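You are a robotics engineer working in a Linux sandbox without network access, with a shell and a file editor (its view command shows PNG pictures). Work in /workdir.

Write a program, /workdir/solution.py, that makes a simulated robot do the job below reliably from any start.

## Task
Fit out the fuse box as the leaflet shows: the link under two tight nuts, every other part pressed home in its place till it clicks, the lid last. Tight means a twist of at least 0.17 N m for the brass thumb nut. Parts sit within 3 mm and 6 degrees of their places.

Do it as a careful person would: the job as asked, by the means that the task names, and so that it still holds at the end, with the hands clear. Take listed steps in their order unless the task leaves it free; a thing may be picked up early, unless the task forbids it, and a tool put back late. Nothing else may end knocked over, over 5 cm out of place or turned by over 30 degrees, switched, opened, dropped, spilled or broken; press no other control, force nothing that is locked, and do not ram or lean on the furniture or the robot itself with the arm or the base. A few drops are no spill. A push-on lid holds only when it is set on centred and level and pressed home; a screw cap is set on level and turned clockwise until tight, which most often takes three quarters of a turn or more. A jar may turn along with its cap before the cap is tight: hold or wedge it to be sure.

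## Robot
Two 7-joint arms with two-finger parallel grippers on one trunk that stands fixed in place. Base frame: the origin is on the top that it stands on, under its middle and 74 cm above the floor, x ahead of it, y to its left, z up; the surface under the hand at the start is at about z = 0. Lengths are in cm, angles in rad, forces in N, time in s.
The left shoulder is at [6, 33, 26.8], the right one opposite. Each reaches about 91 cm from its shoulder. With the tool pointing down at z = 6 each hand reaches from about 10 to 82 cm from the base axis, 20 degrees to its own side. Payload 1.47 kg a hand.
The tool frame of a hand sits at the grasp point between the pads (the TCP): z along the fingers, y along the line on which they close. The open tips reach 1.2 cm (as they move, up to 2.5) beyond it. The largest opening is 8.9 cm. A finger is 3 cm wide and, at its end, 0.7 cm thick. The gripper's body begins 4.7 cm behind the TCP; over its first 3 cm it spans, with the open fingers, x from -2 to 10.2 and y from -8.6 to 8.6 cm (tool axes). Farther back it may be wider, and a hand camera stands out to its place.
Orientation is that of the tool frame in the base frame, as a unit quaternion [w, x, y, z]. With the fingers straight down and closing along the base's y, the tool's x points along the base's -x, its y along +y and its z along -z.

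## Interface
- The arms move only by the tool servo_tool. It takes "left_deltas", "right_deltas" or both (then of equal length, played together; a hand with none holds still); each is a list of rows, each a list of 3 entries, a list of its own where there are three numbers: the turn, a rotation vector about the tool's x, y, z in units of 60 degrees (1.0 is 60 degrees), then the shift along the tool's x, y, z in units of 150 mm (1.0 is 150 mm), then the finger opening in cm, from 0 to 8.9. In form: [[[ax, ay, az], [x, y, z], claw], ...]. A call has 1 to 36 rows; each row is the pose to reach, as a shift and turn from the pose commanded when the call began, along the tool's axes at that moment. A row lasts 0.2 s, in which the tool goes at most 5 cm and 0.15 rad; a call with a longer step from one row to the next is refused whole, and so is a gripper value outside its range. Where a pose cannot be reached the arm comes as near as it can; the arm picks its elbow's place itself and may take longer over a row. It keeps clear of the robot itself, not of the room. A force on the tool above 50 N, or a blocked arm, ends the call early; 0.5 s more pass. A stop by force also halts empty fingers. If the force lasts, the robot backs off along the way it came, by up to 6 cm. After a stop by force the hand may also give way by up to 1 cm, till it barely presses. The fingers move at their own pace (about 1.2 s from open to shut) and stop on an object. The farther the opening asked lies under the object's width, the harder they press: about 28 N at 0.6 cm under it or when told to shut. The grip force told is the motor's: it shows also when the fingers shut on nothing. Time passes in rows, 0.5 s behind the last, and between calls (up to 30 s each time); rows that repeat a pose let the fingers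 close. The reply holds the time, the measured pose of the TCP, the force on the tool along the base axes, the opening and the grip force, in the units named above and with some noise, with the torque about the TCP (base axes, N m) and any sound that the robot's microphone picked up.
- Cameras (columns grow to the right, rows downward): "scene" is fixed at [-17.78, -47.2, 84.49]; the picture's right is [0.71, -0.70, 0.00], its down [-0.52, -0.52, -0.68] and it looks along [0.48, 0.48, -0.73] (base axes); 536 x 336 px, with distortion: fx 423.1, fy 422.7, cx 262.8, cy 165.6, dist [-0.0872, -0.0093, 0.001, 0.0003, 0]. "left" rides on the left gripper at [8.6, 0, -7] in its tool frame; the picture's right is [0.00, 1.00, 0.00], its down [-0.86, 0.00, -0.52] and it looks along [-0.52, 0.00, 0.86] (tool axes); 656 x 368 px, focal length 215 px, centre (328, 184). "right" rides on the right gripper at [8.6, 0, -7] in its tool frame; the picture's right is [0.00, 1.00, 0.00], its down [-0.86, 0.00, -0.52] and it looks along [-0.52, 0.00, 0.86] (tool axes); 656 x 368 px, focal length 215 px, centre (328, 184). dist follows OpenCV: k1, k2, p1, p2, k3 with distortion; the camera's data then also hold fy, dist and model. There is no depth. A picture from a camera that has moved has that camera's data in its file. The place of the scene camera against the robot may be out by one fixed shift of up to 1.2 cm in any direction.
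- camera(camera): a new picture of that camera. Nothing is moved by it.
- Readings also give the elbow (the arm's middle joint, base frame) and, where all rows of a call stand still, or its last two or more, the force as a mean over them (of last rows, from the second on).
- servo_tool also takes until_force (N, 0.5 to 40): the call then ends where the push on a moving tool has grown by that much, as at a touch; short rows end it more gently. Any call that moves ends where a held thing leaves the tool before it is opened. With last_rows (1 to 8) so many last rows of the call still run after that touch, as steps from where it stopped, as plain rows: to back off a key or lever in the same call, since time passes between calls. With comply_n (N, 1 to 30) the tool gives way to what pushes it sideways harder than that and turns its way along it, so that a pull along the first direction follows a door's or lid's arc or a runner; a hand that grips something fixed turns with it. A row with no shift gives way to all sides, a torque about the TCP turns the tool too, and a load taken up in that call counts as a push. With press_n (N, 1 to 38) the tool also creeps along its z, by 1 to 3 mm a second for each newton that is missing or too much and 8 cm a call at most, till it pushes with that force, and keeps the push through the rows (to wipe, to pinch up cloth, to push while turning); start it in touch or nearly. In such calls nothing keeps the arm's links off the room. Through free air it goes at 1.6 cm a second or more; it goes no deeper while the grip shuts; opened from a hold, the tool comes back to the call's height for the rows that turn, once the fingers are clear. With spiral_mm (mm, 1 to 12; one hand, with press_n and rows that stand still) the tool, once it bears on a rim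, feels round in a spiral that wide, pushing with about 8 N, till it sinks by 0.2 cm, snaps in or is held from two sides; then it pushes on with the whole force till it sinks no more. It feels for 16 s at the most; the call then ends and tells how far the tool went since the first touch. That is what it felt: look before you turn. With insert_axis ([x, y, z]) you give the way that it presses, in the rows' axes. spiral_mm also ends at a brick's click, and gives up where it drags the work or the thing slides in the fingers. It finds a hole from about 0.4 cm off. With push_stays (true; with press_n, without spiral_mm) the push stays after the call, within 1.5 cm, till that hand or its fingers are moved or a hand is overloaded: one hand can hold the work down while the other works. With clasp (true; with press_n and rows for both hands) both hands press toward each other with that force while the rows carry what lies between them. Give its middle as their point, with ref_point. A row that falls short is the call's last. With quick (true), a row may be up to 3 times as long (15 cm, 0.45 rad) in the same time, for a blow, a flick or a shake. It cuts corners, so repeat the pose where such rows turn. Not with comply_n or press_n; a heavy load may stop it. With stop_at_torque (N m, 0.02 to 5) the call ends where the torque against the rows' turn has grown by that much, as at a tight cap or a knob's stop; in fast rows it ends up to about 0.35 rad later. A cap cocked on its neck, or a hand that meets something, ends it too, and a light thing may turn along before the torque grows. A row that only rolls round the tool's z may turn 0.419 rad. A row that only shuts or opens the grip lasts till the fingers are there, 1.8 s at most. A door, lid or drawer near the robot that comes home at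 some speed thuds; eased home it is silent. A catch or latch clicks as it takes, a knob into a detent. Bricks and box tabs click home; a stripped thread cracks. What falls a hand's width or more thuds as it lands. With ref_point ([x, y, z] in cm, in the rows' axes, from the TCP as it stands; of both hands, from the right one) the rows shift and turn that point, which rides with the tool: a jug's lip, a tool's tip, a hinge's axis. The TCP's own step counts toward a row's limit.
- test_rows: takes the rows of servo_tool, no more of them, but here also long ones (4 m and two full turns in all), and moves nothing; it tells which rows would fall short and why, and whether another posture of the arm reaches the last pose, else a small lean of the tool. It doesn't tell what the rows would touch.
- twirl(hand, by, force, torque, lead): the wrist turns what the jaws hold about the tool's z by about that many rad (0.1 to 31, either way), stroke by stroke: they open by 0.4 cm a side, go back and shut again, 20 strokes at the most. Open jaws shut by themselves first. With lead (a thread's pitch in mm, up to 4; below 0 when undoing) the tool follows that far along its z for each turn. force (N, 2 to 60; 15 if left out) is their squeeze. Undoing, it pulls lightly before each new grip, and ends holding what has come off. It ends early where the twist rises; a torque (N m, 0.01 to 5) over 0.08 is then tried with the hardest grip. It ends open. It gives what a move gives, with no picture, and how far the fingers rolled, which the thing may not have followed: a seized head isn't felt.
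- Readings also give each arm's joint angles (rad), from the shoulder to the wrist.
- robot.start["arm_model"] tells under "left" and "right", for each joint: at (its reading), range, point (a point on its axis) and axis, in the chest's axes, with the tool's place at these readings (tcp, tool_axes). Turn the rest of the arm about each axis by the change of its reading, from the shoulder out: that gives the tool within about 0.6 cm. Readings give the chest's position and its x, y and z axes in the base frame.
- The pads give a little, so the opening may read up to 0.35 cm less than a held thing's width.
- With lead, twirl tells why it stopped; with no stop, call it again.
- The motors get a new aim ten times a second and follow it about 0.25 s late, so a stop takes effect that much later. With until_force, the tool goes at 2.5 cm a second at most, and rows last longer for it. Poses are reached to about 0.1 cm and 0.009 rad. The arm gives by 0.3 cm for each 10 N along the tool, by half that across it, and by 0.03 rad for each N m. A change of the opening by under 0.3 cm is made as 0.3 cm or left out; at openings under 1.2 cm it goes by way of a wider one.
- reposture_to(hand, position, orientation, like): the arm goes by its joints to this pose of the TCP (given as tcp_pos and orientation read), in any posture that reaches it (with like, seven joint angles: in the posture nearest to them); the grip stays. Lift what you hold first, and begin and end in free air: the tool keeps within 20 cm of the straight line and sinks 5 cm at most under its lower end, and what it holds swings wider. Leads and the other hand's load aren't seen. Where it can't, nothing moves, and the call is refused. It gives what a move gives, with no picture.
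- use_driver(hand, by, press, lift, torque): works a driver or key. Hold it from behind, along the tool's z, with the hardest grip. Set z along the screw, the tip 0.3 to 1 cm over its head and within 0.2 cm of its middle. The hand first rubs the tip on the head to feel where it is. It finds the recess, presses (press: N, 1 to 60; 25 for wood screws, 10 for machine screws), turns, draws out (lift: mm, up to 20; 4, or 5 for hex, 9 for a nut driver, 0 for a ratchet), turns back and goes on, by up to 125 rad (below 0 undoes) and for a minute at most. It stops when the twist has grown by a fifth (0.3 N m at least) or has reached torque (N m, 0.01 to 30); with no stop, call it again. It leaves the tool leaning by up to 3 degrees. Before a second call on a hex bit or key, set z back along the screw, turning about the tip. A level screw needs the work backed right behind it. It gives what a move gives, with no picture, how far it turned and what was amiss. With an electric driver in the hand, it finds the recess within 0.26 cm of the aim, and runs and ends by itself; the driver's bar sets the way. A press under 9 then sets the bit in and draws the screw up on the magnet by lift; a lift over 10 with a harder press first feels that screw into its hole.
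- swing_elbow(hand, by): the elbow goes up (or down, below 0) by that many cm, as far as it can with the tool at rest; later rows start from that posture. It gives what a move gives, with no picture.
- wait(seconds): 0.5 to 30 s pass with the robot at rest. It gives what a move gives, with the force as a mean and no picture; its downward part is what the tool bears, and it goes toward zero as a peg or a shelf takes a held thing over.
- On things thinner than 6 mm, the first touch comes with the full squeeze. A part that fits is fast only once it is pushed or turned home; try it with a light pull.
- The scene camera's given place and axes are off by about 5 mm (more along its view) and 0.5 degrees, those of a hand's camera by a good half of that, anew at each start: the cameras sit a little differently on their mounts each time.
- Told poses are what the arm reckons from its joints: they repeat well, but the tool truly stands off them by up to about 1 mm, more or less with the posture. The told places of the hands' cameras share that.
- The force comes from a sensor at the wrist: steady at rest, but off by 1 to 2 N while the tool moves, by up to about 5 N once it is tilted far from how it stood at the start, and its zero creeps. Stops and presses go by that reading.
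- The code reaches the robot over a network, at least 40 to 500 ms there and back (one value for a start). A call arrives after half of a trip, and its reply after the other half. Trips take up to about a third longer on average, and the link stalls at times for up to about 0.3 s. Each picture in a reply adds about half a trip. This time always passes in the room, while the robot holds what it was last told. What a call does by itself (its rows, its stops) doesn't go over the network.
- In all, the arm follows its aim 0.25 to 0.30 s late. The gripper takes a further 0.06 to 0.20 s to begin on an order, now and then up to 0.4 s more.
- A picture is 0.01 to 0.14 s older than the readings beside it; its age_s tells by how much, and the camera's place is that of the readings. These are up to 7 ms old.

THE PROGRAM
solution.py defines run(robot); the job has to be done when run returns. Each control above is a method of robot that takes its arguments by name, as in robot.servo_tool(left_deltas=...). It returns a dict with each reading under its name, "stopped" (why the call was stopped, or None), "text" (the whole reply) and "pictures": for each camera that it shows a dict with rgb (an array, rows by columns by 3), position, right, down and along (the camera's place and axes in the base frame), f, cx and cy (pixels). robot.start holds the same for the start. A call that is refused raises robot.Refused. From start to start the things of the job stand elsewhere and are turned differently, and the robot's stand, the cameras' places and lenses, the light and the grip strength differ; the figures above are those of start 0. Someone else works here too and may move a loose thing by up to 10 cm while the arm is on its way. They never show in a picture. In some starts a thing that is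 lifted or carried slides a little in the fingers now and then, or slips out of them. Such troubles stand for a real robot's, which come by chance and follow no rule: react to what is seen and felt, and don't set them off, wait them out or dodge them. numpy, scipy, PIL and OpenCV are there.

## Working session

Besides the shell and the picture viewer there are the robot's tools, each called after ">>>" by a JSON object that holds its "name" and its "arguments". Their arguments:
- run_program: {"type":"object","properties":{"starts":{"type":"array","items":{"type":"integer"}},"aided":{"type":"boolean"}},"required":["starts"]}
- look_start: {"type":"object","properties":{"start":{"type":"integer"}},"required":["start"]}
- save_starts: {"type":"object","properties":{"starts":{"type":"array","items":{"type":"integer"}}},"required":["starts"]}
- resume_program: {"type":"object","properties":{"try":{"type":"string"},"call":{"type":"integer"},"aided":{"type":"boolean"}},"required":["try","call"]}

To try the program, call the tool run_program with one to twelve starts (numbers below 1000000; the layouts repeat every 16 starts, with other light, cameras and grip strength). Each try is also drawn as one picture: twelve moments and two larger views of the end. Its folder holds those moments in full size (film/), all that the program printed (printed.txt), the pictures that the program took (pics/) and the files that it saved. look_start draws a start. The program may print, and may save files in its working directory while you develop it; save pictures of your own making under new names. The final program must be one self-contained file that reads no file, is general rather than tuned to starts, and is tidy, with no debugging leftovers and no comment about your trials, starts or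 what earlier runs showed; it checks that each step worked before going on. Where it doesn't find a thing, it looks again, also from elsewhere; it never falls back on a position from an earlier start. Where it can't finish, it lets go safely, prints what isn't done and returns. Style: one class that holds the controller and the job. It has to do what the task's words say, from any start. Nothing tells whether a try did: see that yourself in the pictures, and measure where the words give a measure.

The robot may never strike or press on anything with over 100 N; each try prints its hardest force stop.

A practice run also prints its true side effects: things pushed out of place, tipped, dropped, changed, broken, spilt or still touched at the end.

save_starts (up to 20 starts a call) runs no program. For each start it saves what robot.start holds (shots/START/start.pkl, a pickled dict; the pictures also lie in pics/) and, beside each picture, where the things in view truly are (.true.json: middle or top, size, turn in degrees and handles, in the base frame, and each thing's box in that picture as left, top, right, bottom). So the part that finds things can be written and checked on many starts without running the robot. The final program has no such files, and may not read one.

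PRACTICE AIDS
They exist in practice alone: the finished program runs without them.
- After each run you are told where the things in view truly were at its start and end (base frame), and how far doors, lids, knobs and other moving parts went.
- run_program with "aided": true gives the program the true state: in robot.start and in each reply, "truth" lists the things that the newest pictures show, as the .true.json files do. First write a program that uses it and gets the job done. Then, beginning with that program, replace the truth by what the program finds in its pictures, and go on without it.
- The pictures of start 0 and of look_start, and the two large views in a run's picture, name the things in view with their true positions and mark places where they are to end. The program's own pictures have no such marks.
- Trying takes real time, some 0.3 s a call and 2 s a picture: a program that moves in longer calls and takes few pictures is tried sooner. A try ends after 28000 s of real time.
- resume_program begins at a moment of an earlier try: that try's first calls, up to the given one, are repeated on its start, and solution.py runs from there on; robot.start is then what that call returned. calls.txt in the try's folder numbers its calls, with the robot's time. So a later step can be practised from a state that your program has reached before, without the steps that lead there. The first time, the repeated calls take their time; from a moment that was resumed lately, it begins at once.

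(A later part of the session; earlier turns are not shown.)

>>> {"name": "run_program", "arguments": {"starts": [115,116,117,118,119,120,121,129]}}

```text
start 115: the program ran to its end; ended at 2247 s after 1154 calls; force stops 0; side effects: none; picture: runs/047_start115/film.png
truly, at the start (base frame, cm): copper link middle [14.6, 21.2, 0.8], turned -102.0 degrees; brass thumb nut middle [32.6, 33.0, 0.8], turned 77.0 degrees; brass thumb nut middle [14.2, 29.7, 0.8], turned -92.0 degrees; brown relay middle [33.6, -1.7, 1.4], turned 65.0 degrees; white relay middle [48.6, 15.7, 1.4], turned -51.0 degrees; round flasher middle [53.3, -24.3, 1.4], turned -72.0 degrees; black relay middle [22.8, -13.9, 1.4], turned 65.0 degrees; purple relay middle [57.3, -14.4, 1.4], turned -102.0 degrees; red fuse middle [38.8, -17.7, 0.5], turned -20.0 degrees; yellow fuse middle [29.2, -29.5, 0.5], turned -60.0 degrees; green fuse middle [8.5, -10.8, 0.5], turned 94.0 degrees; blue fuse middle [18.6, 3.8, 0.5], turned 114.0 degrees; orange fuse middle [38.2, -27.9, 0.5], turned -82.0 degrees; green fuse middle [25.3, 6.7, 1.0], turned 180.0 degrees; orange fuse middle [10.9, 4.8, 0.5], turned -7.0 degrees; yellow fuse middle [21.6, 25.5, 0.5], turned -76.0 degrees
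truly, at the end (base frame, cm): copper link middle [32.9, 5.6, 5.4], turned -90.0 degrees; brass thumb nut middle [35.4, 5.6, 5.6], turned 165.0 degrees; brass thumb nut middle [30.4, 5.6, 5.6], turned 155.0 degrees; brown relay middle [39.8, 21.0, 4.4], turned -90.0 degrees; white relay middle [39.8, 17.0, 4.4], turned -90.0 degrees; round flasher middle [39.7, 13.0, 4.5], turned 93.0 degrees; black relay middle [39.8, 9.0, 4.4], turned 90.0 degrees; purple relay middle [39.8, 5.0, 4.4], turned 90.0 degrees; red fuse middle [30.5, 12.2, 4.1], turned 90.0 degrees; yellow fuse middle [35.3, 19.4, 4.1], turned 90.0 degrees; green fuse middle [30.4, 21.8, 4.1], turned -90.0 degrees; blue fuse middle [35.3, 14.6, 4.1], turned -90.0 degrees; orange fuse middle [35.3, 12.2, 4.1], turned -90.0 degrees; green fuse middle [35.3, 17.0, 4.1], turned -90.0 degrees; orange fuse middle [30.5, 19.4, 4.1], turned 90.0 degrees; yellow fuse middle [30.5, 14.6, 4.1], turned 90.0 degrees
The nut has stopped a stroke at a twist of 0.22 N m.
Setback: the left hand falls short of its place.
Setback: the left hand falls short of its place.
The nut has stopped a stroke at a twist of 0.22 N m.
Setback: the green fuse has left the left hand.
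All is fitted.

start 116: the program ran to its end; ended at 2552 s after 1149 calls; force stops 0; side effects: none; picture: runs/047_start116/film.png
truly, at the start (base frame, cm): copper link middle [14.1, -0.7, 0.8], turned -172.0 degrees; brass thumb nut middle [45.7, -1.8, 0.8], turned -125.0 degrees; brass thumb nut middle [17.8, -17.7, 0.8], turned 28.0 degrees; brown relay middle [7.2, -47.8, 1.4], turned -2.0 degrees; white relay middle [39.0, -61.1, 1.4], turned 53.0 degrees; round flasher middle [58.8, -59.2, 1.4], turned -64.0 degrees; black relay middle [39.1, -41.4, 1.4], turned 167.0 degrees; purple relay middle [48.4, -13.7, 1.4], turned 21.0 degrees; red fuse middle [20.4, -58.2, 0.5], turned -171.0 degrees; yellow fuse middle [33.0, -64.8, 0.5], turned 122.0 degrees; green fuse middle [31.4, -54.0, 0.5], turned -35.0 degrees; blue fuse middle [35.6, -29.0, 1.3], turned -174.0 degrees; orange fuse middle [26.9, -31.2, 0.5], turned 177.0 degrees; green fuse middle [47.2, -24.7, 0.5], turned 114.0 degrees; orange fuse middle [16.1, -37.5, 0.5], turned -142.0 degrees; yellow fuse middle [51.8, -41.7, 0.5], turned -95.0 degrees
truly, at the end (base frame, cm): copper link middle [32.8, -24.4, 5.4], turned -90.0 degrees; brass thumb nut middle [35.4, -24.4, 5.6], turned 73.0 degrees; brass thumb nut middle [30.4, -24.4, 5.6], turned -78.0 degrees; brown relay middle [39.8, -9.0, 4.4], turned 90.0 degrees; white relay middle [39.8, -13.0, 4.4], turned 90.0 degrees; round flasher middle [39.7, -17.0, 4.5], turned 89.0 degrees; black relay middle [39.8, -21.0, 4.4], turned 90.0 degrees; purple relay middle [39.8, -25.0, 4.4], turned 90.0 degrees; red fuse middle [35.3, -8.2, 4.1], turned -90.0 degrees; yellow fuse middle [30.5, -15.4, 4.1], turned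 -90.0 degrees; green fuse middle [30.5, -8.2, 4.1], turned 90.0 degrees; blue fuse middle [30.5, -20.2, 4.1], turned 90.0 degrees; orange fuse middle [35.3, -17.8, 4.1], turned 90.0 degrees; green fuse middle [35.3, -13.0, 4.1], turned 90.0 degrees; orange fuse middle [30.5, -10.6, 4.1], turned 90.0 degrees; yellow fuse middle [35.3, -10.6, 4.1], turned -90.0 degrees
The nut has stopped a stroke at a twist of 0.22 N m.
The nut has stopped a stroke at a twist of 0.22 N m.
All is fitted.

start 117: the program ran to its end; ended at 2300 s after 1109 calls; force stops 0; side effects: none; picture: runs/047_start117/film.png
truly, at the start (base frame, cm): copper link middle [32.6, 27.4, 0.8], turned 87.0 degrees; brass thumb nut middle [21.4, 19.0, 0.8], turned 99.0 degrees; brass thumb nut middle [39.0, 20.1, 0.8], turned -133.0 degrees; brown relay middle [19.8, -16.6, 1.4], turned 121.0 degrees; white relay middle [35.8, -39.4, 1.4], turned 94.0 degrees; round flasher middle [41.9, -42.3, 1.4], turned -19.0 degrees; black relay middle [42.5, -12.3, 1.4], turned -98.0 degrees; purple relay middle [48.2, -9.9, 1.4], turned 145.0 degrees; red fuse middle [23.2, -40.1, 0.5], turned -157.0 degrees; yellow fuse middle [34.0, 15.7, 1.2], turned 90.0 degrees; green fuse middle [18.4, 9.4, 0.5], turned 74.0 degrees; blue fuse middle [57.1, -31.7, 0.5], turned -120.0 degrees; orange fuse middle [23.3, 8.6, 0.5], turned 94.0 degrees; green fuse middle [28.8, -13.4, 0.5], turned 39.0 degrees; orange fuse middle [21.0, -33.1, 0.5], turned -56.0 degrees; yellow fuse middle [24.8, 1.3, 0.8], turned 180.0 degrees
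truly, at the end (base frame, cm): copper link middle [32.9, -4.3, 5.4], turned -90.0 degrees; brass thumb nut middle [30.4, -4.4, 5.6], turned 103.0 degrees; brass thumb nut middle [35.4, -4.4, 5.6], turned -20.0 degrees; brown relay middle [39.8, 11.0, 4.4], turned -90.0 degrees; white relay middle [39.7, 7.0, 4.4], turned 90.0 degrees; round flasher middle [39.7, 3.0, 4.5], turned 89.0 degrees; black relay middle [39.7, -1.0, 4.4], turned -90.0 degrees; purple relay middle [39.7, -5.0, 4.4], turned 90.0 degrees; red fuse middle [30.5, 2.2, 4.1], turned -90.0 degrees; yellow fuse middle [30.5, 4.6, 4.1], turned -90.0 degrees; green fuse middle [35.3, 7.0, 4.1], turned -90.0 degrees; blue fuse middle [30.5, -0.2, 4.1], turned -90.0 degrees; orange fuse middle [35.3, 2.2, 4.1], turned 90.0 degrees; green fuse middle [30.5, 11.8, 4.1], turned -90.0 degrees; orange fuse middle [30.5, 9.4, 4.1], turned -90.0 degrees; blue fuse middle [35.3, 4.6, 4.1], turned -90.0 degrees
The nut has stopped a stroke at a twist of 0.22 N m.
The nut has stopped a stroke at a twist of 0.22 N m.
All is fitted.

start 118: the program ran to its end; ended at 2353 s after 1164 calls; force stops 1, the hardest at 50 N; side effects: none; picture: runs/047_start118/film.png
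truly, at the start (base frame, cm): copper link middle [10.1, -3.7, 0.8], turned 25.0 degrees; brass thumb nut middle [31.6, -8.9, 0.8], turned 60.0 degrees; brass thumb nut middle [22.5, -3.8, 0.8], turned 157.0 degrees; brown relay middle [44.7, -32.9, 2.0], turned 0.0 degrees; white relay middle [20.6, -31.3, 1.4], turned 2.0 degrees; round flasher middle [16.1, -49.9, 1.4], turned -95.0 degrees; black relay middle [39.6, -50.1, 1.4], turned 77.0 degrees; purple relay middle [47.9, -23.1, 1.4], turned -180.0 degrees; red fuse middle [30.1, -40.5, 0.9], turned -90.0 degrees; yellow fuse middle [25.8, -16.4, 1.3], turned -180.0 degrees; green fuse middle [15.1, -43.1, 0.5], turned -80.0 degrees; blue fuse middle [20.2, -19.2, 0.5], turned 17.0 degrees; orange fuse middle [35.1, -39.4, 1.3], turned -90.0 degrees; green fuse middle [15.0, -28.2, 0.5], turned 51.0 degrees; orange fuse middle [52.0, -53.4, 0.5], turned 124.0 degrees; yellow fuse middle [40.0, -71.6, 0.5], turned -10.0 degrees
truly, at the end (base frame, cm): copper link middle [32.9, -34.3, 5.4], turned 90.0 degrees; brass thumb nut middle [35.4, -34.4, 5.6], turned 64.0 degrees; brass thumb nut middle [30.4, -34.4, 5.6], turned -67.0 degrees; brown relay middle [39.8, -19.0, 4.4], turned 90.0 degrees; white relay middle [39.7, -23.0, 4.4], turned -90.0 degrees; round flasher middle [39.7, -27.0, 4.5], turned 91.0 degrees; black relay middle [39.7, -31.0, 4.4], turned -90.0 degrees; purple relay middle [39.8, -35.0, 4.4], turned 90.0 degrees; red fuse middle [30.5, -27.8, 4.1], turned -90.0 degrees; yellow fuse middle [30.5, -25.4, 4.1], turned -90.0 degrees; green fuse middle [35.3, -23.0, 4.1], turned 90.0 degrees; blue fuse middle [30.4, -30.2, 4.1], turned 90.0 degrees; orange fuse middle [30.5, -20.6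, 4.1], turned -90.0 degrees; green fuse middle [30.5, -18.2, 4.1], turned -90.0 degrees; orange fuse middle [35.3, -27.8, 4.1], turned -90.0 degrees; yellow fuse middle [35.3, -20.6, 4.1], turned -90.0 degrees
The nut has stopped a stroke at a twist of 0.22 N m.
The nut has stopped a stroke at a twist of 0.22 N m.
All is fitted.

start 119: the program ran to its end; ended at 3898 s after 1660 calls; force stops 0; side effects: none; picture: runs/047_start119/film.png
truly, at the start (base frame, cm): copper link middle [23.8, 11.5, 0.8], turned 169.0 degrees; brass thumb nut middle [14.1, 56.4, 0.8], turned -7.0 degrees; brass thumb nut middle [8.2, 47.3, 0.8], turned -143.0 degrees; white relay middle [48.8, 20.8, 1.4], turned 133.0 degrees; round flasher middle [54.0, -2.3, 1.4], turned 8.0 degrees; black relay middle [29.0, 9.3, 1.8], turned -92.0 degrees; purple relay middle [40.2, -12.5, 1.4], turned 93.0 degrees; red fuse middle [27.2, -18.0, 0.5], turned 169.0 degrees; green fuse middle [63.9, -11.8, 0.5], turned -52.0 degrees; blue fuse middle [35.7, 10.3, 1.3], turned -76.0 degrees; orange fuse middle [39.8, -21.3, 0.5], turned 40.0 degrees; yellow fuse middle [38.3, -2.1, 0.5], turned -23.0 degrees; red fuse middle [31.2, 6.1, 0.5], turned 179.0 degrees; blue fuse middle [31.1, -24.6, 0.5], turned -39.0 degrees; fuse puller middle [28.4, -11.0, 2.7], turned -90.0 degrees; fuse box lid middle [34.5, 50.9, 3.4], turned 180.0 degrees
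truly, at the end (base frame, cm): copper link middle [32.9, 15.5, 5.4], turned -90.0 degrees; brass thumb nut middle [30.4, 15.6, 5.6], turned -148.0 degrees; brass thumb nut middle [35.4, 15.6, 5.6], turned -128.0 degrees; brown relay middle [39.8, 31.0, 4.4], turned 90.0 degrees; white relay middle [39.8, 27.0, 4.4], turned -90.0 degrees; round flasher middle [39.7, 23.0, 4.5], turned 89.0 degrees; black relay middle [39.8, 19.0, 4.4], turned -90.0 degrees; purple relay middle [39.8, 15.0, 4.4], turned 90.0 degrees; red fuse middle [35.3, 31.8, 4.1], turned -90.0 degrees; yellow fuse middle [30.5, 24.6, 4.1], turned -90.0 degrees; green fuse middle [68.6, -32.5, 0.5], turned -116.0 degrees; blue fuse middle [30.5, 19.8, 4.1], turned 90.0 degrees; orange fuse middle [35.2, 22.2, 4.1], turned -90.0 degrees; green fuse middle [35.3, 27.0, 4.1], turned -90.0 degrees; orange fuse middle [30.5, 29.4, 4.1], turned 90.0 degrees; yellow fuse middle [35.3, 29.4, 4.1], turned -90.0 degrees
Setback: the nut has left the left hand.
The nut has stopped a stroke at a twist of 0.22 N m.
The nut has stopped a stroke at a twist of 0.22 N m.
Setback: the green fuse has left the right hand.
Setback: the right arm has stopped on its way.
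Setback: no green fuse is to be seen.
Setback: no green fuse is to be seen.
Setback: no green fuse is to be seen.
Setback: no green fuse is to be seen.
Setback: no green fuse is to be seen.
Setback: no green fuse is to be seen.
Setback: no green fuse is to be seen.
Setback: no green fuse is to be seen.
Setback: no green fuse is to be seen.
Setback: no green fuse is to be seen.
Setback: no green fuse is to be seen.
Setback: no green fuse is to be seen.
Setback: no green fuse is to be seen.
Setback: no green fuse is to be seen.
Setback: no green fuse is to be seen.
Setback: no green fuse is to be seen.
Setback: no green fuse is to be seen.
Setback: no green fuse is to be seen.
Setback: no green fuse is to be seen.
Setback: no green fuse is to be seen.
Not done: green fuse, lid.

start 120: the program ran to its end; ended at 2691 s after 1315 calls; force stops 0; side effects: none; picture: runs/047_start120/film.png
truly, at the start (base frame, cm): copper link middle [27.4, 29.4, 0.8], turned 156.0 degrees; brass thumb nut middle [33.8, 24.7, 0.8], turned 70.0 degrees; brass thumb nut middle [18.5, 20.2, 0.8], turned 24.0 degrees; brown relay middle [37.5, -11.7, 1.4], turned 108.0 degrees; round flasher middle [44.7, -23.2, 1.4], turned -68.0 degrees; black relay middle [15.0, -8.1, 1.4], turned 127.0 degrees; purple relay middle [5.6, -13.3, 1.4], turned 61.0 degrees; red fuse middle [34.8, -41.2, 0.5], turned -49.0 degrees; yellow fuse middle [43.5, -2.9, 0.5], turned -9.0 degrees; green fuse middle [9.7, 3.2, 0.5], turned -7.0 degrees; blue fuse middle [28.2, -39.4, 0.5], turned 130.0 degrees; orange fuse middle [32.9, -25.3, 0.5], turned -172.0 degrees; green fuse middle [43.9, 3.5, 0.5], turned -57.0 degrees; orange fuse middle [20.2, -3.2, 1.0], turned 180.0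 degrees; yellow fuse middle [14.0, -16.1, 0.5], turned 107.0 degrees; red fuse middle [2.7, -20.1, 0.5], turned -51.0 degrees
truly, at the end (base frame, cm): copper link middle [28.0, -4.4, 5.4], turned -90.0 degrees; brass thumb nut middle [30.4, -4.4, 5.6], turned 131.0 degrees; brass thumb nut middle [25.4, -4.4, 5.6], turned 26.0 degrees; brown relay middle [34.7, 11.0, 4.4], turned 90.0 degrees; white relay middle [34.7, 7.0, 4.4], turned -90.0 degrees; round flasher middle [34.7, 3.0, 4.5], turned 89.0 degrees; black relay middle [34.7, -1.0, 4.4], turned -90.0 degrees; purple relay middle [34.7, -5.0, 4.4], turned 90.0 degrees; red fuse middle [30.3, 11.8, 4.1], turned 90.0 degrees; yellow fuse middle [25.5, 4.6, 4.1], turned 90.0 degrees; green fuse middle [25.5, 11.8, 4.1], turned 90.0 degrees; blue fuse middle [25.5, -0.2, 4.1], turned 90.0 degrees; orange fuse middle [30.3, 2.2, 4.1], turned -90.0 degrees; green fuse middle [30.3, 7.0, 4.1], turned 90.0 degrees; orange fuse middle [25.5, 9.4, 4.1], turned 90.0 degrees; red fuse middle [25.5, 2.2, 4.1], turned 90.0 degrees
Setback: the nut isn't between the pads of the left hand.
The nut has stopped a stroke at a twist of 0.22 N m.
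The nut has stopped a stroke at a twist of 0.22 N m.
Setback: the orange fuse has left the right hand.
Setback: the red fuse has left the right hand.
All is fitted.

start 121: the program ran to its end; ended at 2420 s after 1158 calls; force stops 1, the hardest at 50 N; side effects: none; picture: runs/047_start121/film.png
truly, at the start (base frame, cm): copper link middle [27.4, 53.5, 0.8], turned 110.0 degrees; brass thumb nut middle [18.6, 29.7, 0.8], turned 28.0 degrees; brass thumb nut middle [16.7, 19.8, 0.8], turned 75.0 degrees; brown relay middle [39.2, -20.6, 1.4], turned 93.0 degrees; white relay middle [53.9, -19.3, 1.4], turned -65.0 degrees; round flasher middle [46.7, 2.5, 1.4], turned 52.0 degrees; black relay middle [48.1, 17.2, 1.4], turned 81.0 degrees; purple relay middle [42.4, -5.8, 1.8], turned -90.0 degrees; red fuse middle [35.4, -4.1, 1.3], turned -100.0 degrees; yellow fuse middle [36.9, -9.5, 0.5], turned 136.0 degrees; green fuse middle [31.4, -8.2, 0.5], turned 95.0 degrees; blue fuse middle [56.7, -27.0, 0.5], turned 50.0 degrees; orange fuse middle [8.2, -12.0, 0.5], turned 96.0 degrees; green fuse middle [17.9, 0.6, 0.5], turned 70.0 degrees; orange fuse middle [24.9, -33.6, 0.5], turned 118.0 degrees; yellow fuse middle [40.2, -36.4, 0.5], turned 84.0 degrees
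truly, at the end (base frame, cm): copper link middle [33.0, 0.5, 5.4], turned -90.0 degrees; brass thumb nut middle [30.4, 0.6, 5.6], turned 86.0 degrees; brass thumb nut middle [35.4, 0.6, 5.6], turned 161.0 degrees; brown relay middle [39.8, 16.0, 4.4], turned 90.0 degrees; white relay middle [39.8, 12.0, 4.4], turned 90.0 degrees; round flasher middle [39.7, 8.0, 4.5], turned -89.0 degrees; black relay middle [39.8, 4.0, 4.4], turned -90.0 degrees; purple relay middle [39.8, 0.0, 4.4], turned -90.0 degrees; red fuse middle [30.5, 7.2, 4.1], turned -90.0 degrees; yellow fuse middle [30.5, 9.6, 4.1], turned -90.0 degrees; green fuse middle [30.5, 16.8, 4.1], turned -90.0 degrees; blue fuse middle [35.3, 9.6, 4.1], turned -90.0 degrees; orange fuse middle [30.5, 14.4, 4.1], turned 90.0 degrees; green fuse middle [35.3, 12.0, 4.1], turned -90.0 degrees; orange fuse middle [35.3, 7.2, 4.1], turned -90.0 degrees; yellow fuse middle [35.3, 14.4, 4.1], turned -90.0 degrees
The nut has stopped a stroke at a twist of 0.22 N m.
The nut has stopped a stroke at a twist of 0.22 N m.
All is fitted.

start 129: the program ran to its end; ended at 3011 s after 1246 calls; force stops 0; side effects: none; picture: runs/047_start129/film.png
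truly, at the start (base frame, cm): copper link middle [3.9, 19.7, 0.8], turned -163.0 degrees; brass thumb nut middle [19.7, 41.0, 0.8], turned 87.0 degrees; brass thumb nut middle [20.0, 30.6, 0.8], turned -83.0 degrees; brown relay middle [32.5, -5.5, 2.0], turned -90.0 degrees; white relay middle [24.0, 21.8, 1.6], turned 70.0 degrees; round flasher middle [4.8, -17.6, 1.4], turned 14.0 degrees; black relay middle [37.8, 8.8, 1.4], turned -41.0 degrees; purple relay middle [30.3, -36.7, 1.4], turned -45.0 degrees; red fuse middle [2.6, -9.0, 0.5], turned 88.0 degrees; yellow fuse middle [6.4, -23.4, 0.5], turned 78.0 degrees; green fuse middle [28.4, -10.5, 0.5], turned -34.0 degrees; blue fuse middle [48.2, -34.1, 0.5], turned -98.0 degrees; orange fuse middle [13.9, -0.4, 0.5], turned 118.0 degrees; green fuse middle [19.1, -32.5, 0.5], turned 136.0 degrees; orange fuse middle [42.7, -24.5, 0.5], turned -71.0 degrees; yellow fuse middle [11.4, -9.4, 0.5], turned 131.0 degrees
truly, at the end (base frame, cm): copper link middle [23.0, 0.6, 5.4], turned 91.0 degrees; brass thumb nut middle [20.4, 0.6, 5.6], turned 158.0 degrees; brass thumb nut middle [25.4, 0.6, 5.6], turned -18.0 degrees; brown relay middle [29.7, 16.0, 4.4], turned 90.0 degrees; white relay middle [29.8, 12.0, 4.4], turned -90.0 degrees; round flasher middle [29.7, 8.0, 4.5], turned -90.0 degrees; black relay middle [29.7, 4.0, 4.4], turned -90.0 degrees; purple relay middle [29.8, 0.0, 4.4], turned 90.0 degrees; red fuse middle [20.5, 7.2, 4.1], turned 90.0 degrees; yellow fuse middle [20.5, 9.6, 4.1], turned 90.0 degrees; green fuse middle [25.3, 12.0, 4.1], turned 90.0 degrees; blue fuse middle [25.3, 9.6, 4.1], turned 90.0 degrees; orange fuse middle [20.5, 14.4, 4.1], turned 90.0 degrees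; green fuse middle [20.4, 16.8, 4.1], turned 90.0 degrees; orange fuse middle [25.3, 7.2, 4.1], turned 90.0 degrees; blue fuse middle [20.5, 4.8, 4.1], turned 90.0 degrees
The nut has stopped a stroke at a twist of 0.22 N m.
The nut has stopped a stroke at a twist of 0.22 N m.
Setback: the orange fuse isn't between the pads of the right hand.
Setback: there is no clear way for the right arm.
All is fitted.
```

```bash
cd /workdir && ls runs/047_start119 && cat runs/047_start119/printed.txt | head -20; head -3 runs/047_start119/calls.txt; grep -n -i "force\b.*above\|above 50\|stopped" runs/047_start118/calls.txt | head -5
```

```text
calls.txt
film
film.png
pics
printed.txt
solution.py
Setback: the nut has left the left hand.
The nut has stopped a stroke at a twist of 0.22 N m.
The nut has stopped a stroke at a twist of 0.22 N m.
Setback: the green fuse has left the right hand.
Setback: the right arm has stopped on its way.
Setback: no green fuse is to be seen.
Setback: no green fuse is to be seen.
Setback: no green fuse is to be seen.
Setback: no green fuse is to be seen.
Setback: no green fuse is to be seen.
Setback: no green fuse is to be seen.
Setback: no green fuse is to be seen.
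Setback: no green fuse is to be seen.
Setback: no green fuse is to be seen.
Setback: no green fuse is to be seen.
Setback: no green fuse is to be seen.
Setback: no green fuse is to be seen.
Setback: no green fuse is to be seen.
Setback: no green fuse is to be seen.
Setback: no green fuse is to be seen.
1 1.4 s reposture_to
2 1.7 s camera
3 3.7 s reposture_to
```

View /workdir/runs/047_start119/film.png

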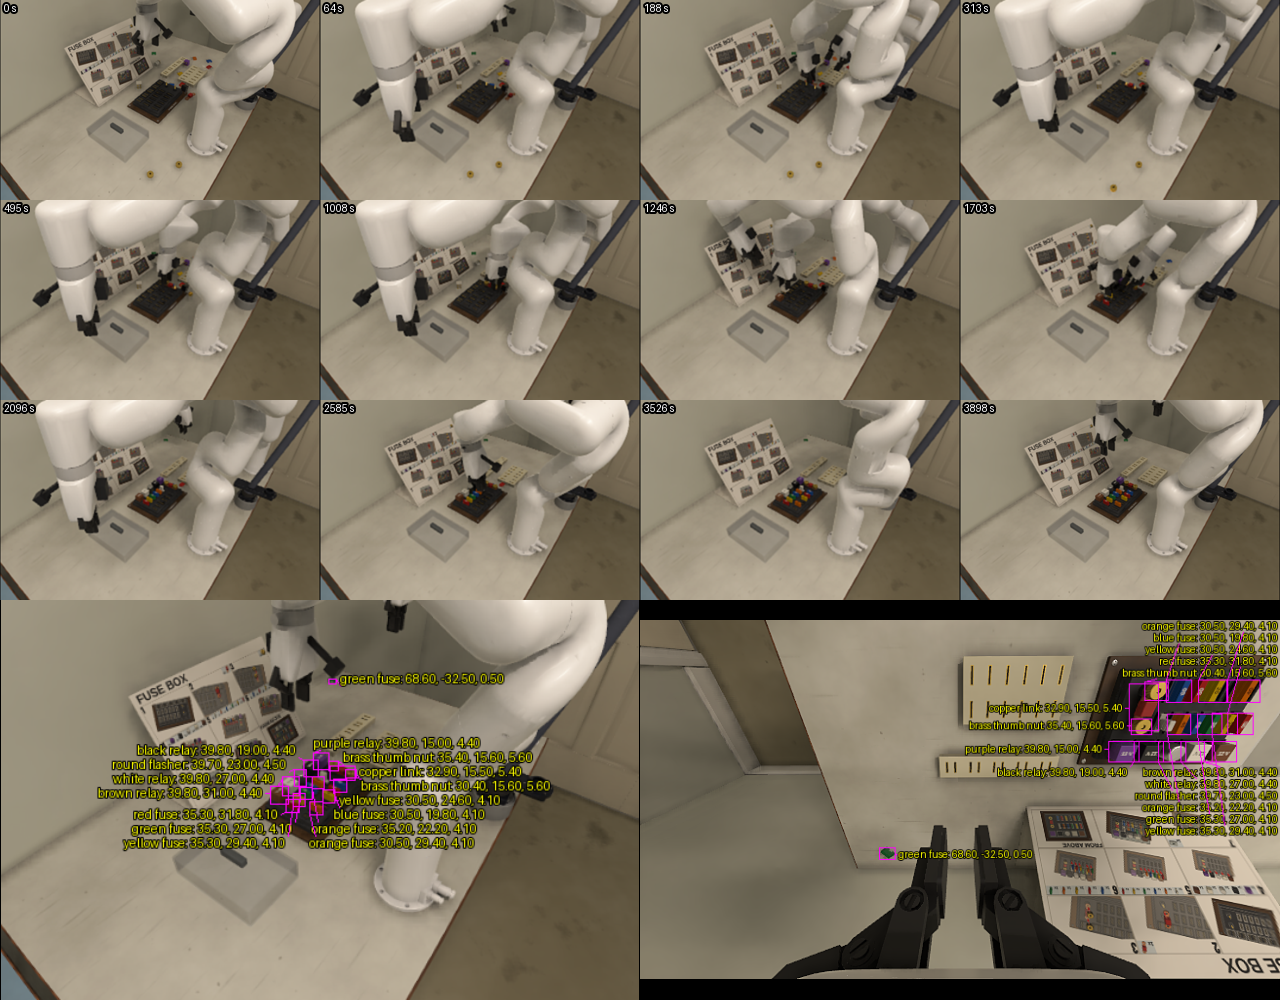

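```bash
cd /workdir && cat src/e_motion.py
```

```text
# --------------------------------------------------------------------------------- the job

class Setback(Exception):
    """A step didn't work out; the job looks again and tries anew."""


class NoWay(Setback):
    """An arm can't get to a pose from where it is; nothing has been touched."""


# Steps back along the fingers and straight up that take a hand clear of things.
RETREATS = ((0, 0), (3, 0), (7, 0), (0, 5), (12, 0), (0, 12))


def parking(hand):
    return upright((24, 66 * SIDE[hand], 30), 180 + 40 * SIDE[hand])


class FuseBoxJob:
    """Drives both arms through the leaflet's steps."""

    def __init__(self, robot):
        self.robot = robot
        self.readings = robot.start
        chest = np.array(robot.start["chest position"], float)
        self.chains = {hand: arm_chain(robot.start["arm_model"][hand], chest) for hand in HANDS}
        self.claw = {hand: self.opening(hand) for hand in HANDS}
        self.aim = dict.fromkeys(HANDS)
        self.mount = {hand: np.eye(4) for hand in HANDS}
        self.bias = {hand: np.eye(4) for hand in HANDS}
        self.home = {hand: self.tool(hand) for hand in HANDS}
        self.trail = {hand: [(self.tool(hand), self.angles(hand))] for hand in HANDS}
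        self.white = dict.fromkeys(HANDS)
        self.held = dict.fromkeys(HANDS)
        self.box = None
        self.fixtures = []
        self.markings = []
        self.racks = []
        self.loose = []
        self.seated = []
        self.threaded = {}
        self.mistakes = []
        self.failed_grasps = []
        self.last_seen = None
        self.clicked = False
        self.setbacks = 0
        self.todo = [step for group in LEAFLET_STEPS for step in group]

    # ---- readings

    def tool(self, hand):
        w, x, y, z = self.readings[hand + "_orientation"]
        return self.bias[hand] @ pose(Rotation.from_quat([x, y, z, w]).as_matrix(), self.readings[hand + "_tcp_pos"])

    def opening(self, hand):
        return round(float(np.clip(self.readings[hand + "_gripper_width"], 0.0, WIDE)), 2)

    def angles(self, hand):
        return np.array(self.readings[hand + "_joint angles"])

    def force(self, hand):
        return np.array(self.readings[hand + "_wrist_force"])

    def call(self, control, **arguments):
        """Use a control, note what was heard, and make sure that nothing held has been lost."""
        try:
            self.readings = getattr(self.robot, control)(**arguments)
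        except self.robot.Refused as refusal:
            raise NoWay(f"{control} was refused: {refusal}") from refusal
        heard = str(self.readings.get("heard"))
        self.clicked = (self.clicked or "snap" in heard or "click" in heard) and "pop" not in heard
        for hand, held in self.held.items():
            if held and self.opening(hand) < held.width - 0.45:
                self.held[hand], self.aim[hand] = None, None
                self.last_seen = self.tool(hand)[:3, 3]
                raise Setback(f"the {held.kind} has left the {hand} hand")

    def picture(self, hand):
        picture = self.robot.camera(camera=hand)["pictures"][hand]
        view = make_view(picture, hand, inverse(self.bias[hand]) @ self.tool(hand), self.opening(hand))
        view.frame = self.bias[hand] @ view.told @ self.mount[hand]
        if self.white[hand] is None:
            self.white[hand] = table_colour([view])
        view.white = self.white[hand]
        return view

    # ---- moving

    def commanded(self, hand):
        """The pose from which the next rows count."""
        tool, aim = self.tool(hand), self.aim[hand]
        give = 0.25 + 0.06 * np.linalg.norm(self.force(hand))
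        return aim if aim is not None and gap(tool, aim)[0] < give else tool

    def follow(self, hand, path, claws=None, **options):
        """Move through a list of poses and openings; tells whether the move ran to its end."""
        back, claws = inverse(self.commanded(hand)), claws or [self.claw[hand]] * len(path)
        rows = [[(rotation_vector(back @ frame) / np.radians(60)).tolist(), (place(back, frame[:3, 3]) / 15).tolist(),
                 float(claw)] for frame, claw in zip(path, claws)]
        self.claw[hand] = claws[-1]
        self.call("servo_tool", **{hand + "_deltas": rows}, **options)
        whole = not self.readings["stopped"]
        self.aim[hand] = path[-1] if whole else None
        return whole

    def glide(self, hand, target, step=3.0, **options):
        """Move in a straight line; tells whether the move ran to its end."""
        return self.follow(hand, line(self.commanded(hand), target, step), **options)

    def move(self, hand, target, step=3.0, **options):
        """Move in a straight line that has to be free."""
        if not self.glide(hand, target, step, **options):
            raise Setback(f"the {hand} hand has met something")
        if not within(self.tool(hand), target, 0.35, 4.0):
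            self.aim[hand] = None
            raise NoWay(f"the {hand} hand falls short of its place")

    def stand(self, hand, count, **options):
        self.call("servo_tool", **{hand + "_deltas": [[[0, 0, 0], [0, 0, 0], float(self.claw[hand])]] * count},
                  **options)

    def grip(self, hand, claw):
        self.claw[hand] = claw
        self.stand(hand, 2)

    def obstacles(self, *without):
        things = [thing for thing in self.loose + self.seated if thing not in without]
        return self.fixtures + [solid for thing in things for solid in moved([thing.shape.hull], thing.pose)]

    def scenery(self, *without):
        """All that pictures are known to show."""
        things = [thing for thing in self.loose + self.seated if thing not in without]
        return self.fixtures + self.markings + ROBOT_SOLIDS + solids_of(things)

    def hand_model(self, hand):
        return moved(hand_solids(self.opening(hand)), self.tool(hand))

    def load_spheres(self, hand):
        """Spheres over a hand and what it holds, in the tool's frame."""
        spheres = hand_spheres(round(self.opening(hand), 1))
        held = self.held[hand]
        if held is not None:
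            points = place(held.pose, np.vstack([held.shape.corners, held.shape.edges[::4, :3]]))
            spheres = np.vstack([spheres, np.column_stack([points, np.full(len(points), 0.01)])])
        return spheres

    def bulk(self, hand, angles=None):
        """Spheres over a whole arm and its load, as it stands or in another posture."""
        angles = self.angles(hand) if angles is None else angles
        upper, fore = arm_spheres(self.chains[hand], angles)
        spheres = carried(forward(self.chains[hand], angles)[0], self.load_spheres(hand))
        return np.vstack([upper + (0, 0, 0, 3.3), fore, spheres[spheres[:, 3] > 0]])

    def posture(self, hand, target):
        return posture(self.chains[hand], SIDE[hand], target)

    def present_chain(self, hand):
        """An arm's joints, corrected so that they give the tool's present pose exactly."""
        chain = self.chains[hand]
        error = inverse(forward(chain, self.angles(hand))[0]) @ self.tool(hand)
        return SimpleNamespace(**{**vars(chain), "tool": chain.tool @ error})

    def arm_room(self, hand, angles, spheres, solids, bulk):
        """The room that a posture leaves to the things and the table, and to the robot itself."""
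        upper, fore = arm_spheres(self.chains[hand], angles)
        outer = np.vstack([carried(forward(self.chains[hand], angles)[0], spheres), fore])
        return (min(room_left(outer, solids), (outer[:, 2] - outer[:, 3]).min()),
                min(room_left(outer, KEEP_OUT), sphere_gap(np.vstack([outer[outer[:, 3] > 0], upper]), bulk) - 2))

    def reach(self, hand, target, margin=1.0, bulk=None):
        """A posture in which the hand stands at the target with room to spare, or None."""
        angles = self.posture(hand, target)
        if angles is None:
            return None
        bulk = self.bulk(OTHER[hand]) if bulk is None else bulk
        things, own = self.arm_room(hand, angles, self.load_spheres(hand), self.obstacles(), bulk)
        return angles if things > margin and own > 0.3 else None

    def sweep_is_free(self, hand, start, end, margin, wary=False):
        """Whether turning the joints evenly from one posture to another keeps clear of everything.

        Near the robot itself the arm may choose a lower way of its own; a wary check leaves room for that.
        """
        spheres, solids, bulk = self.load_spheres(hand), self.obstacles(), self.bulk(OTHER[hand])
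        postures = np.linspace(start, end, 4 + int(np.abs(end - start).max() / 0.2))
        things, own = np.transpose([self.arm_room(hand, angles, spheres, solids, bulk) for angles in postures])
        return (things.min() > margin + 4 * (wary and own.min() < 3)
                and own.min() > min(margin / 3, own[0] - 0.3, own[-1] - 0.3))

    def swing(self, hand, target, angles, margin):
        """Turn the joints evenly to a pose in that posture."""
        chain = self.chains[hand]
        if not self.sweep_is_free(hand, self.angles(hand), angles, margin):
            raise NoWay(f"the {hand} arm stands badly for its way")
        start = (self.tool(hand), self.angles(hand))
        for like in pieces(chain, start[1], angles):
            station = target if np.allclose(like, angles) else forward(chain, like)[0]
            told = inverse(self.bias[hand]) @ station
            x, y, z, w = Rotation.from_matrix(told[:3, :3]).as_quat()
            self.aim[hand] = None
            self.call("reposture_to", hand=hand, position=told[:3, 3].tolist(),
                      orientation=[float(w), float(x), float(y), float(z)], like=like.tolist())
            if self.readings["stopped"] or gap(self.tool(hand), station)[0] > 0.6:
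                raise Setback(f"the {hand} arm has stopped on its way")
        self.aim[hand] = target
        self.trail[hand] = [(target, angles), start] + self.trail[hand][:4]

    def stations(self, hand, end, margin):
        """Poses at, behind or over a pose, to which the arm may swing, with their postures."""
        poses = [shift(z=up) @ end @ shift(z=-back) for back, up in RETREATS]
        stations = [(station, self.reach(hand, station, 1.2 * margin)) for station in poses]
        return [(station, angles) for station, angles in stations if angles is not None]

    def departures(self, hand, sideways, margin):
        """Poses, with their postures, to which a hand can draw back before its arm swings."""
        here, now, chain = self.tool(hand), self.angles(hand), self.present_chain(hand)
        if sideways:
            ways = [turn(Z, SIDE[hand] * angle)[:3, 0] for angle in (45, 0, 90, -45, 135, -90, 180)]
            poses = [self.trail[hand][0][0]] + [shift(*9 * way + 5 * Z) @ here for way in ways]
        else:
            poses = [shift(z=up) @ here @ shift(z=-back) for back, up in RETREATS]
        spheres, solids, bulk = self.load_spheres(hand), self.obstacles(), self.bulk(OTHER[hand])
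        least = min(0.3, self.arm_room(hand, now, spheres, solids, bulk)[1] - 0.3)
        for frame in poses:
            angles, error = converge(chain, frame, now, 0.07)
            things, own = self.arm_room(hand, angles, spheres, solids, bulk)
            if (error < 4e-3 and things > margin + 0.1 and own > least
                    and (not sideways or self.line_is_free(hand, frame))):
                yield frame, angles

    def route(self, hand, target, failures, margin):
        """The legs of a clear way to a pose as (pose, posture), or None; after failures, a more roundabout one.

        Out of a tight corner the way may lead back through the places where the arm has lately been.
        """
        ends, hub = self.stations(hand, target, margin), upright((32, 24 * SIDE[hand], 28), 135 * SIDE[hand])
        ends, hub = ends[min(failures, len(ends) - 1):], [(hub, self.posture(hand, hub))]
        ways = [(sideways, between) for sideways in (False, True) for between in ([], hub)][min(failures, 3):]
        ways += [(False, self.trail[hand][:count] + onward) for count in (2, 4, 6) for onward in ([], hub)]
        for sideways, between in ways if ends else ():
            starts = list(self.departures(hand, sideways, margin))[max(0, failures - 2):]
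            for wary in (True, False):
                def free(*legs):
                    return all(self.sweep_is_free(hand, one[1], two[1], margin, wary)
                               for one, two in itertools.pairwise(legs))

                pairs = sorted(itertools.product(range(len(starts)), range(len(ends))), key=sum)
                for start, end in pairs if free(*between) else ():
                    if free(starts[start], *between[:1] or [ends[end]]) and free(*between[-1:], ends[end]):
                        return [starts[start], *between, ends[end]]
        return None

    def line_is_free(self, hand, target):
        """Whether the arm can go straight to a pose, elbow up and no nearer to things than at the line's ends."""
        here, angles, chain = self.tool(hand), self.angles(hand), self.present_chain(hand)
        spheres, solids, bulk = self.load_spheres(hand), self.obstacles(), self.bulk(OTHER[hand])
        most_twist, rooms = max(0.6, abs(angles[2]) + 0.2), []
        for frame in [here] + line(here, target, 2.0):
            angles, error = converge(chain, frame, angles, 0.07)
            if error > 4e-3 or abs(angles[2]) > most_twist:
                return False
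            rooms.append(self.arm_room(hand, angles, spheres, solids, bulk))
        return (np.min(rooms, axis=0) > np.clip(np.minimum(rooms[0], rooms[-1]) - 0.3, 0, (2.0, 0.3))).all()

    def travel(self, hand, target):
        """Go to a pose in free air by a way that is clear."""
        for failures in itertools.count():
            if within(self.tool(hand), target, 3.0, 25.0):
                break
            if abs(self.angles(hand)[2]) > 0.8:
                with contextlib.suppress(NoWay):
                    self.call("swing_elbow", hand=hand, by=30)
            routes = ((self.route(hand, target, failures, margin), margin) for margin in (3.0, 1.2) if failures < 6)
            legs, margin = next(filter(first, routes), (None, None))
            if legs is None:
                if not self.line_is_free(hand, target):
                    raise NoWay(f"there is no clear way for the {hand} arm")
                break
            with contextlib.suppress(NoWay):
                if not within(self.tool(hand), legs[0][0], 0.5, 5.0):
                    self.move(hand, legs[0][0])
                for station, angles in legs[1:]:
                    if np.abs(angles - self.angles(hand)).max() > 0.03:
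                        self.swing(hand, station, angles, margin * 2 / 3)
                break
        if not within(self.commanded(hand), target, 0.03, 0.3):
            self.move(hand, target)

    def is_parked(self, hand):
        return gap(self.tool(hand), parking(hand))[0] < 1

    def park(self, hand):
        """Take an arm out of the way; if the other arm bars its way, that one goes first."""
        if not self.is_parked(hand):
            try:
                self.travel(hand, parking(hand))
            except NoWay:
                self.travel(OTHER[hand], parking(OTHER[hand]))
                self.travel(hand, parking(hand))

    def parked_bulk(self, hand):
        return self.bulk(hand, self.posture(hand, parking(hand)))
```

```bash
cd /workdir && cat src/f_look.py
```

```text
    # ---- looking

    def view_from(self, hand, target, most_strain=3.0):
        """A picture from that tool pose, or None if the hand can't get there."""
        angles = self.reach(hand, target)
        if angles is None or strain(angles) > most_strain:
            return None
        try:
            self.travel(hand, target)
        except NoWay:
            return None
        return self.picture(hand)

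    def view_of(self, hand, spot, distance, yaws, slants=(25, 40)):
        """A picture of a spot from the first of these sides that the hand can see it from, or None."""
        screens = self.fixtures + ROBOT_SOLIDS + self.hand_model(OTHER[hand])
        screens = [solid for solid in screens if clearance(spot[None], [solid])[0] > 0]
        for most_strain, farther, slant, yaw in itertools.product((0.8, 3.0), (0, 7), slants, yaws):
            target = looking_at(spot, distance + farther, yaw, slant)
            if not hidden(spot[None], (target @ CAMERA)[:3, 3], screens)[0]:
                view = self.view_from(hand, target, most_strain)
                if view is not None:
                    return view
        return None

    def find_box(self):
        views = []
        for x, y, slant in ((34, 20, 18), (32, 34, 10), (30, 14, 30)):
            for hand in HANDS:
                view = self.view_from(hand, looking_at((x, y * SIDE[hand], 0), 38, 0, slant))
                views += [view] if view else []
            self.box = locate_box(views) if views else None
            if self.box is not None:
                return views
        raise Setback("the fuse box isn't to be seen")

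    def find_fixtures(self, views):
        """Place the box, the wall, the racks and the leaflet among the things to keep clear of."""
        self.fixtures, self.markings = moved(BOX_SOLIDS + [WALL], self.box), moved(BOX_MARKINGS, self.box)
        self.racks = []
        for model, usual in RACKS:
            frame = locate_fixture(model, self.box @ usual, views, self.scenery(), (7, 8))
            self.racks.append(SimpleNamespace(shape=model, pose=frame))
            solids = moved(model.solids, frame)
            self.fixtures += solids[:1]
            self.markings += solids[1:]
        model, usual = LEAFLET
        self.fixtures += moved([LEAFLET_STAND], locate_fixture(model, self.box @ usual, views, self.scenery(), (5, 15)))

    def calibrate(self):
        """Look at the box from all sides to learn its place and how each camera sits on its hand."""
        views = []
        for hand in HANDS:
            self.park(OTHER[hand])
            for yaw, slant, distance in ((0, 20, 27), (0, 25, 18), (90, 25, 18), (180, 25, 18), (270, 20, 19),
                                         (180, 8, 22)):
                view = self.view_from(hand, self.box @ looking_at((0, 0, FLOOR), distance, yaw * SIDE[hand], slant))
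                views += [view] if view else []
        for reach in (1.12, 0.48):
            sightings = [measure_slots(view, self.box, reach) for view in views]
            counts = [sum(len(slots) for view, (slots, _) in zip(views, sightings) if view.hand == hand)
                      for hand in HANDS]
            if min(counts) < 30:
                raise Setback("too few of the box's slots are seen to calibrate the cameras")
            self.box, self.mount, self.bias, miss = solve_mounts(views, sightings, self.box)
        self.aim = dict.fromkeys(HANDS)
        if miss > 0.5:
            raise Setback("the pictures of the box don't agree")
        return views

    def overview(self, spots, distance=30, yaws=(0, 180, 90, 270)):
        """Pictures from above some spots on the table."""
        views = []
        for hand in sorted(HANDS, key=self.is_parked):
            mine = [spot for spot in spots if nearest_hand(spot) == hand]
            if mine:
                self.park(OTHER[hand])
            views += [self.view_of(hand, np.array([x, y, 1.0]), distance, yaws[::1 if x > 20 else -1], (15, 30))
                      for x, y in mine]
        return [view for view in views if view]

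    def table_spots(self, offset=0.0):
        x, y = self.box[:2, 3]
        return [(spot_x, y + side + offset) for side in (-38, -13, 13, 38) for spot_x in (x + 14, x - 6, 12)]

    def missing(self):
        """The kinds still to be fitted whose places aren't known."""
        kinds = [step.kind for step in self.todo if step not in self.threaded]
        for thing in self.loose + [held for held in self.held.values() if held]:
            if thing.kind in kinds:
                kinds.remove(thing.kind)
        return kinds

    def spot_things(self, views, spot=None, reach=0.0):
        """Add what the views show of the missing things, all over the table or within reach of a spot."""
        x, y = self.box[:2, 3]
        grid = (level_grid(shift((x + 33) / 2, y), (x + 39) / 2, 55, 0.4) if spot is None
                else level_grid(shift(*spot[:2]), reach, reach, 0.4))
        if self.missing() and len(views) > 1:
            found = detect(views, self.scenery(), self.racks, self.missing(), grid, self.loose + self.seated,
                           self.mistakes)
            self.note("spotted", [(thing.kind, thing.middle.round(1).tolist(), round(thing.merit, 2)) for thing in found] if len(found) < 4 else len(found), "missing", len(self.missing()) - len(found))
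            self.loose += found

    def survey(self):
        """Get to know the bench: the box, the cameras, the fixtures and the loose things."""
        views = self.find_box()
        self.find_fixtures(views)
        views = self.calibrate()[::2] + self.overview(self.table_spots())
        self.find_fixtures(views)
        self.spot_things(views)
        self.note("survey", self.box[:3, 3], "missing", self.missing())
        return True

    def search(self, kind, attempt):
        """Look for what is missing: first about where it was last, then all over and from other sides."""
        spot, self.last_seen = self.last_seen, None
        distance = 37 if kind == "lid" else 26
        if spot is not None and self.missing():
            views = self.overview([tuple(spot[:2] + offset) for offset in ((0, -7), (-5, 7), (5, 7))], distance)
            self.spot_things(views, spot, 26)
        if self.missing():
            yaws = (0, 180, 90, 270) if attempt % 2 else (90, 270, 0, 180)
            self.spot_things(self.overview(self.table_spots(6 * (attempt % 3 - 1)), distance, yaws))
        if not any(thing.kind == kind for thing in self.loose):
            self.mistakes = []
            raise Setback(f"no {kind} is to be seen")

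    def review(self, target, views):
        """Fit a thing and its neighbours anew to close views; gives the thing as it is now."""
        for thing in [other for other in self.loose if other is not target and other.kind != "lid"
                      and np.linalg.norm(other.middle - target.middle) < 7]:
            if all(sees(view, thing.middle + 0.5 * Z, self.scenery(thing)) for view in views):
                fresh = examine(thing.kind, views, self.scenery(thing), thing.middle, reach=0.6, guesses=[thing.pose])
                if fresh.merit > CLEAR:
                    self.loose[self.loose.index(thing)] = fresh
        self.loose.remove(target)
        pale = [kind for kind in PALE if any(step.kind == kind for step in self.todo)]
        kinds = pale if target.kind in pale else [target.kind]
        fits = [examine(kind, views, self.scenery(), target.middle, guesses=[target.pose] * (kind == target.kind))
                for kind in kinds]
        if max(thing.merit for thing in fits) < 1.25 * CLEAR:
            grid = level_grid(shift(*target.middle[:2]), 7, 7, 0.4)
            fits += detect(views, self.scenery(), [], [target.kind], grid, self.loose + self.seated, self.mistakes)
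        fresh = max(fits, key=lambda thing: thing.merit)
        latest = np.prod(Fitter(fresh.shape, views[-1:], self.scenery(), fresh.middle).merits(fresh.pose))
        self.note("review", target.kind, fresh.kind, fresh.merit, latest, fresh.middle, fresh.pose[2, :3])
        if min(fresh.merit, 1.4 * latest) < (FAINT if fresh.kind in (*PALE, "lid") else CLEAR):
            self.last_seen = target.middle
            self.mistakes.append(target)
            raise Setback(f"the {target.kind} isn't where it was seen")
        if fresh.kind != target.kind:
            self.loose = [thing for thing in self.loose if thing.kind != fresh.kind] + [fresh]
            raise Setback(f"what looked like the {target.kind} is the {fresh.kind}")
        if fresh.kind == "nut" and abs(fresh.pose[2, 2]) > 0.7 and len(views) > 1 and shows_collar(views, fresh.pose):
            fresh.pose = fresh.pose @ NUT_OVER
        fresh.reviewed = True
        self.loose.append(fresh)
        self.spot_things(views, fresh.middle, 7)
        return fresh

    def inspect(self, thing):
        """Take a close look at a thing from two sides."""
        hand = nearest_hand(thing.middle)
        self.park(OTHER[hand])
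        views = [self.view_of(hand, thing.middle, 17 + thing.shape.size.max() / 2, yaws)
                 for yaws in ((90, 45, 135, 0), (270, 225, 315, 180))]
        thing.reviewed = True
        if all(views):
            self.review(thing, views)

    def side_view(self, hand):
        """A picture by the other hand of what a hand holds, taken across the sight of its own camera, or None."""
        tool, model = self.tool(hand), self.held[hand].shape
        foot = place(tool @ self.held[hand].pose, (0, 0, model.size[2] - 0.4))
        spot = foot - min(2.5, model.size[0] / 2) * tool[:3, 0]
        yaws = sorted(heading(tool) + np.array([90, -90, 125, -125, 160, -160, 60, -60]),
                      key=lambda yaw: -np.cos(np.radians(yaw - 70 * SIDE[hand])))
        return self.view_of(OTHER[hand], spot, 18 + model.size.max() / 2, yaws, (60, 68, 50))

    def measure_held(self, hand, side_view):
        """Learn from a hand's own camera and a side view how its part sits between the pads."""
        held, tool = self.held[hand], self.tool(hand)
        views = [self.picture(hand), side_view]
        for view in views:
            view.open[:] = 1
        frame = tool @ held.pose
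        known = self.scenery() + [solid for each in HANDS for solid in self.hand_model(each)[:8]]
        fitter = Fitter(held.shape, views, known, place(frame, held.shape.middle))
        along, across, down = tool[:3, :3].T
        may_roll = held.shape.round and held.use == "pass"
        shifts = [np.r_[way, 0, 0, 0] for way in (0.2 * along, 0.04 * across, 0.2 * down)]
        turns = [np.r_[0, 0, 0, way] for way in [0.07 * across] + [0.12 * frame[:3, 2]] * may_roll]
        freedom = np.array(shifts + turns)
        found = max((fitter.refine(frame, freedom * scale, 3) for scale in (0.5, 1, 2, 2)), key=first)[1]
        if held.use == "pass":
            rolls = range(-84, 85, 12) if may_roll else held.shape.rolls
            found = max((fitter.refine(found @ turn(Z, roll), freedom * 0.4) for roll in rolls), key=first)[1]
        change = inverse(tool @ shift(*held.middle)) @ found @ inverse(held.pose) @ shift(*held.middle)
        self.note("held", held.kind, fitter.score(found), fitter.score(frame), fitter.merits(found), change[:3, 3], np.degrees(rotation_vector(change)), self.robot.near(shift(*place(found, held.shape.middle)), tool, place(found, held.shape.middle)))
        self.dump("held", hand, held, views, known, tool)
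        if np.prod(fitter.merits(found)) > 0.1:
            held.pose = inverse(tool) @ found
```

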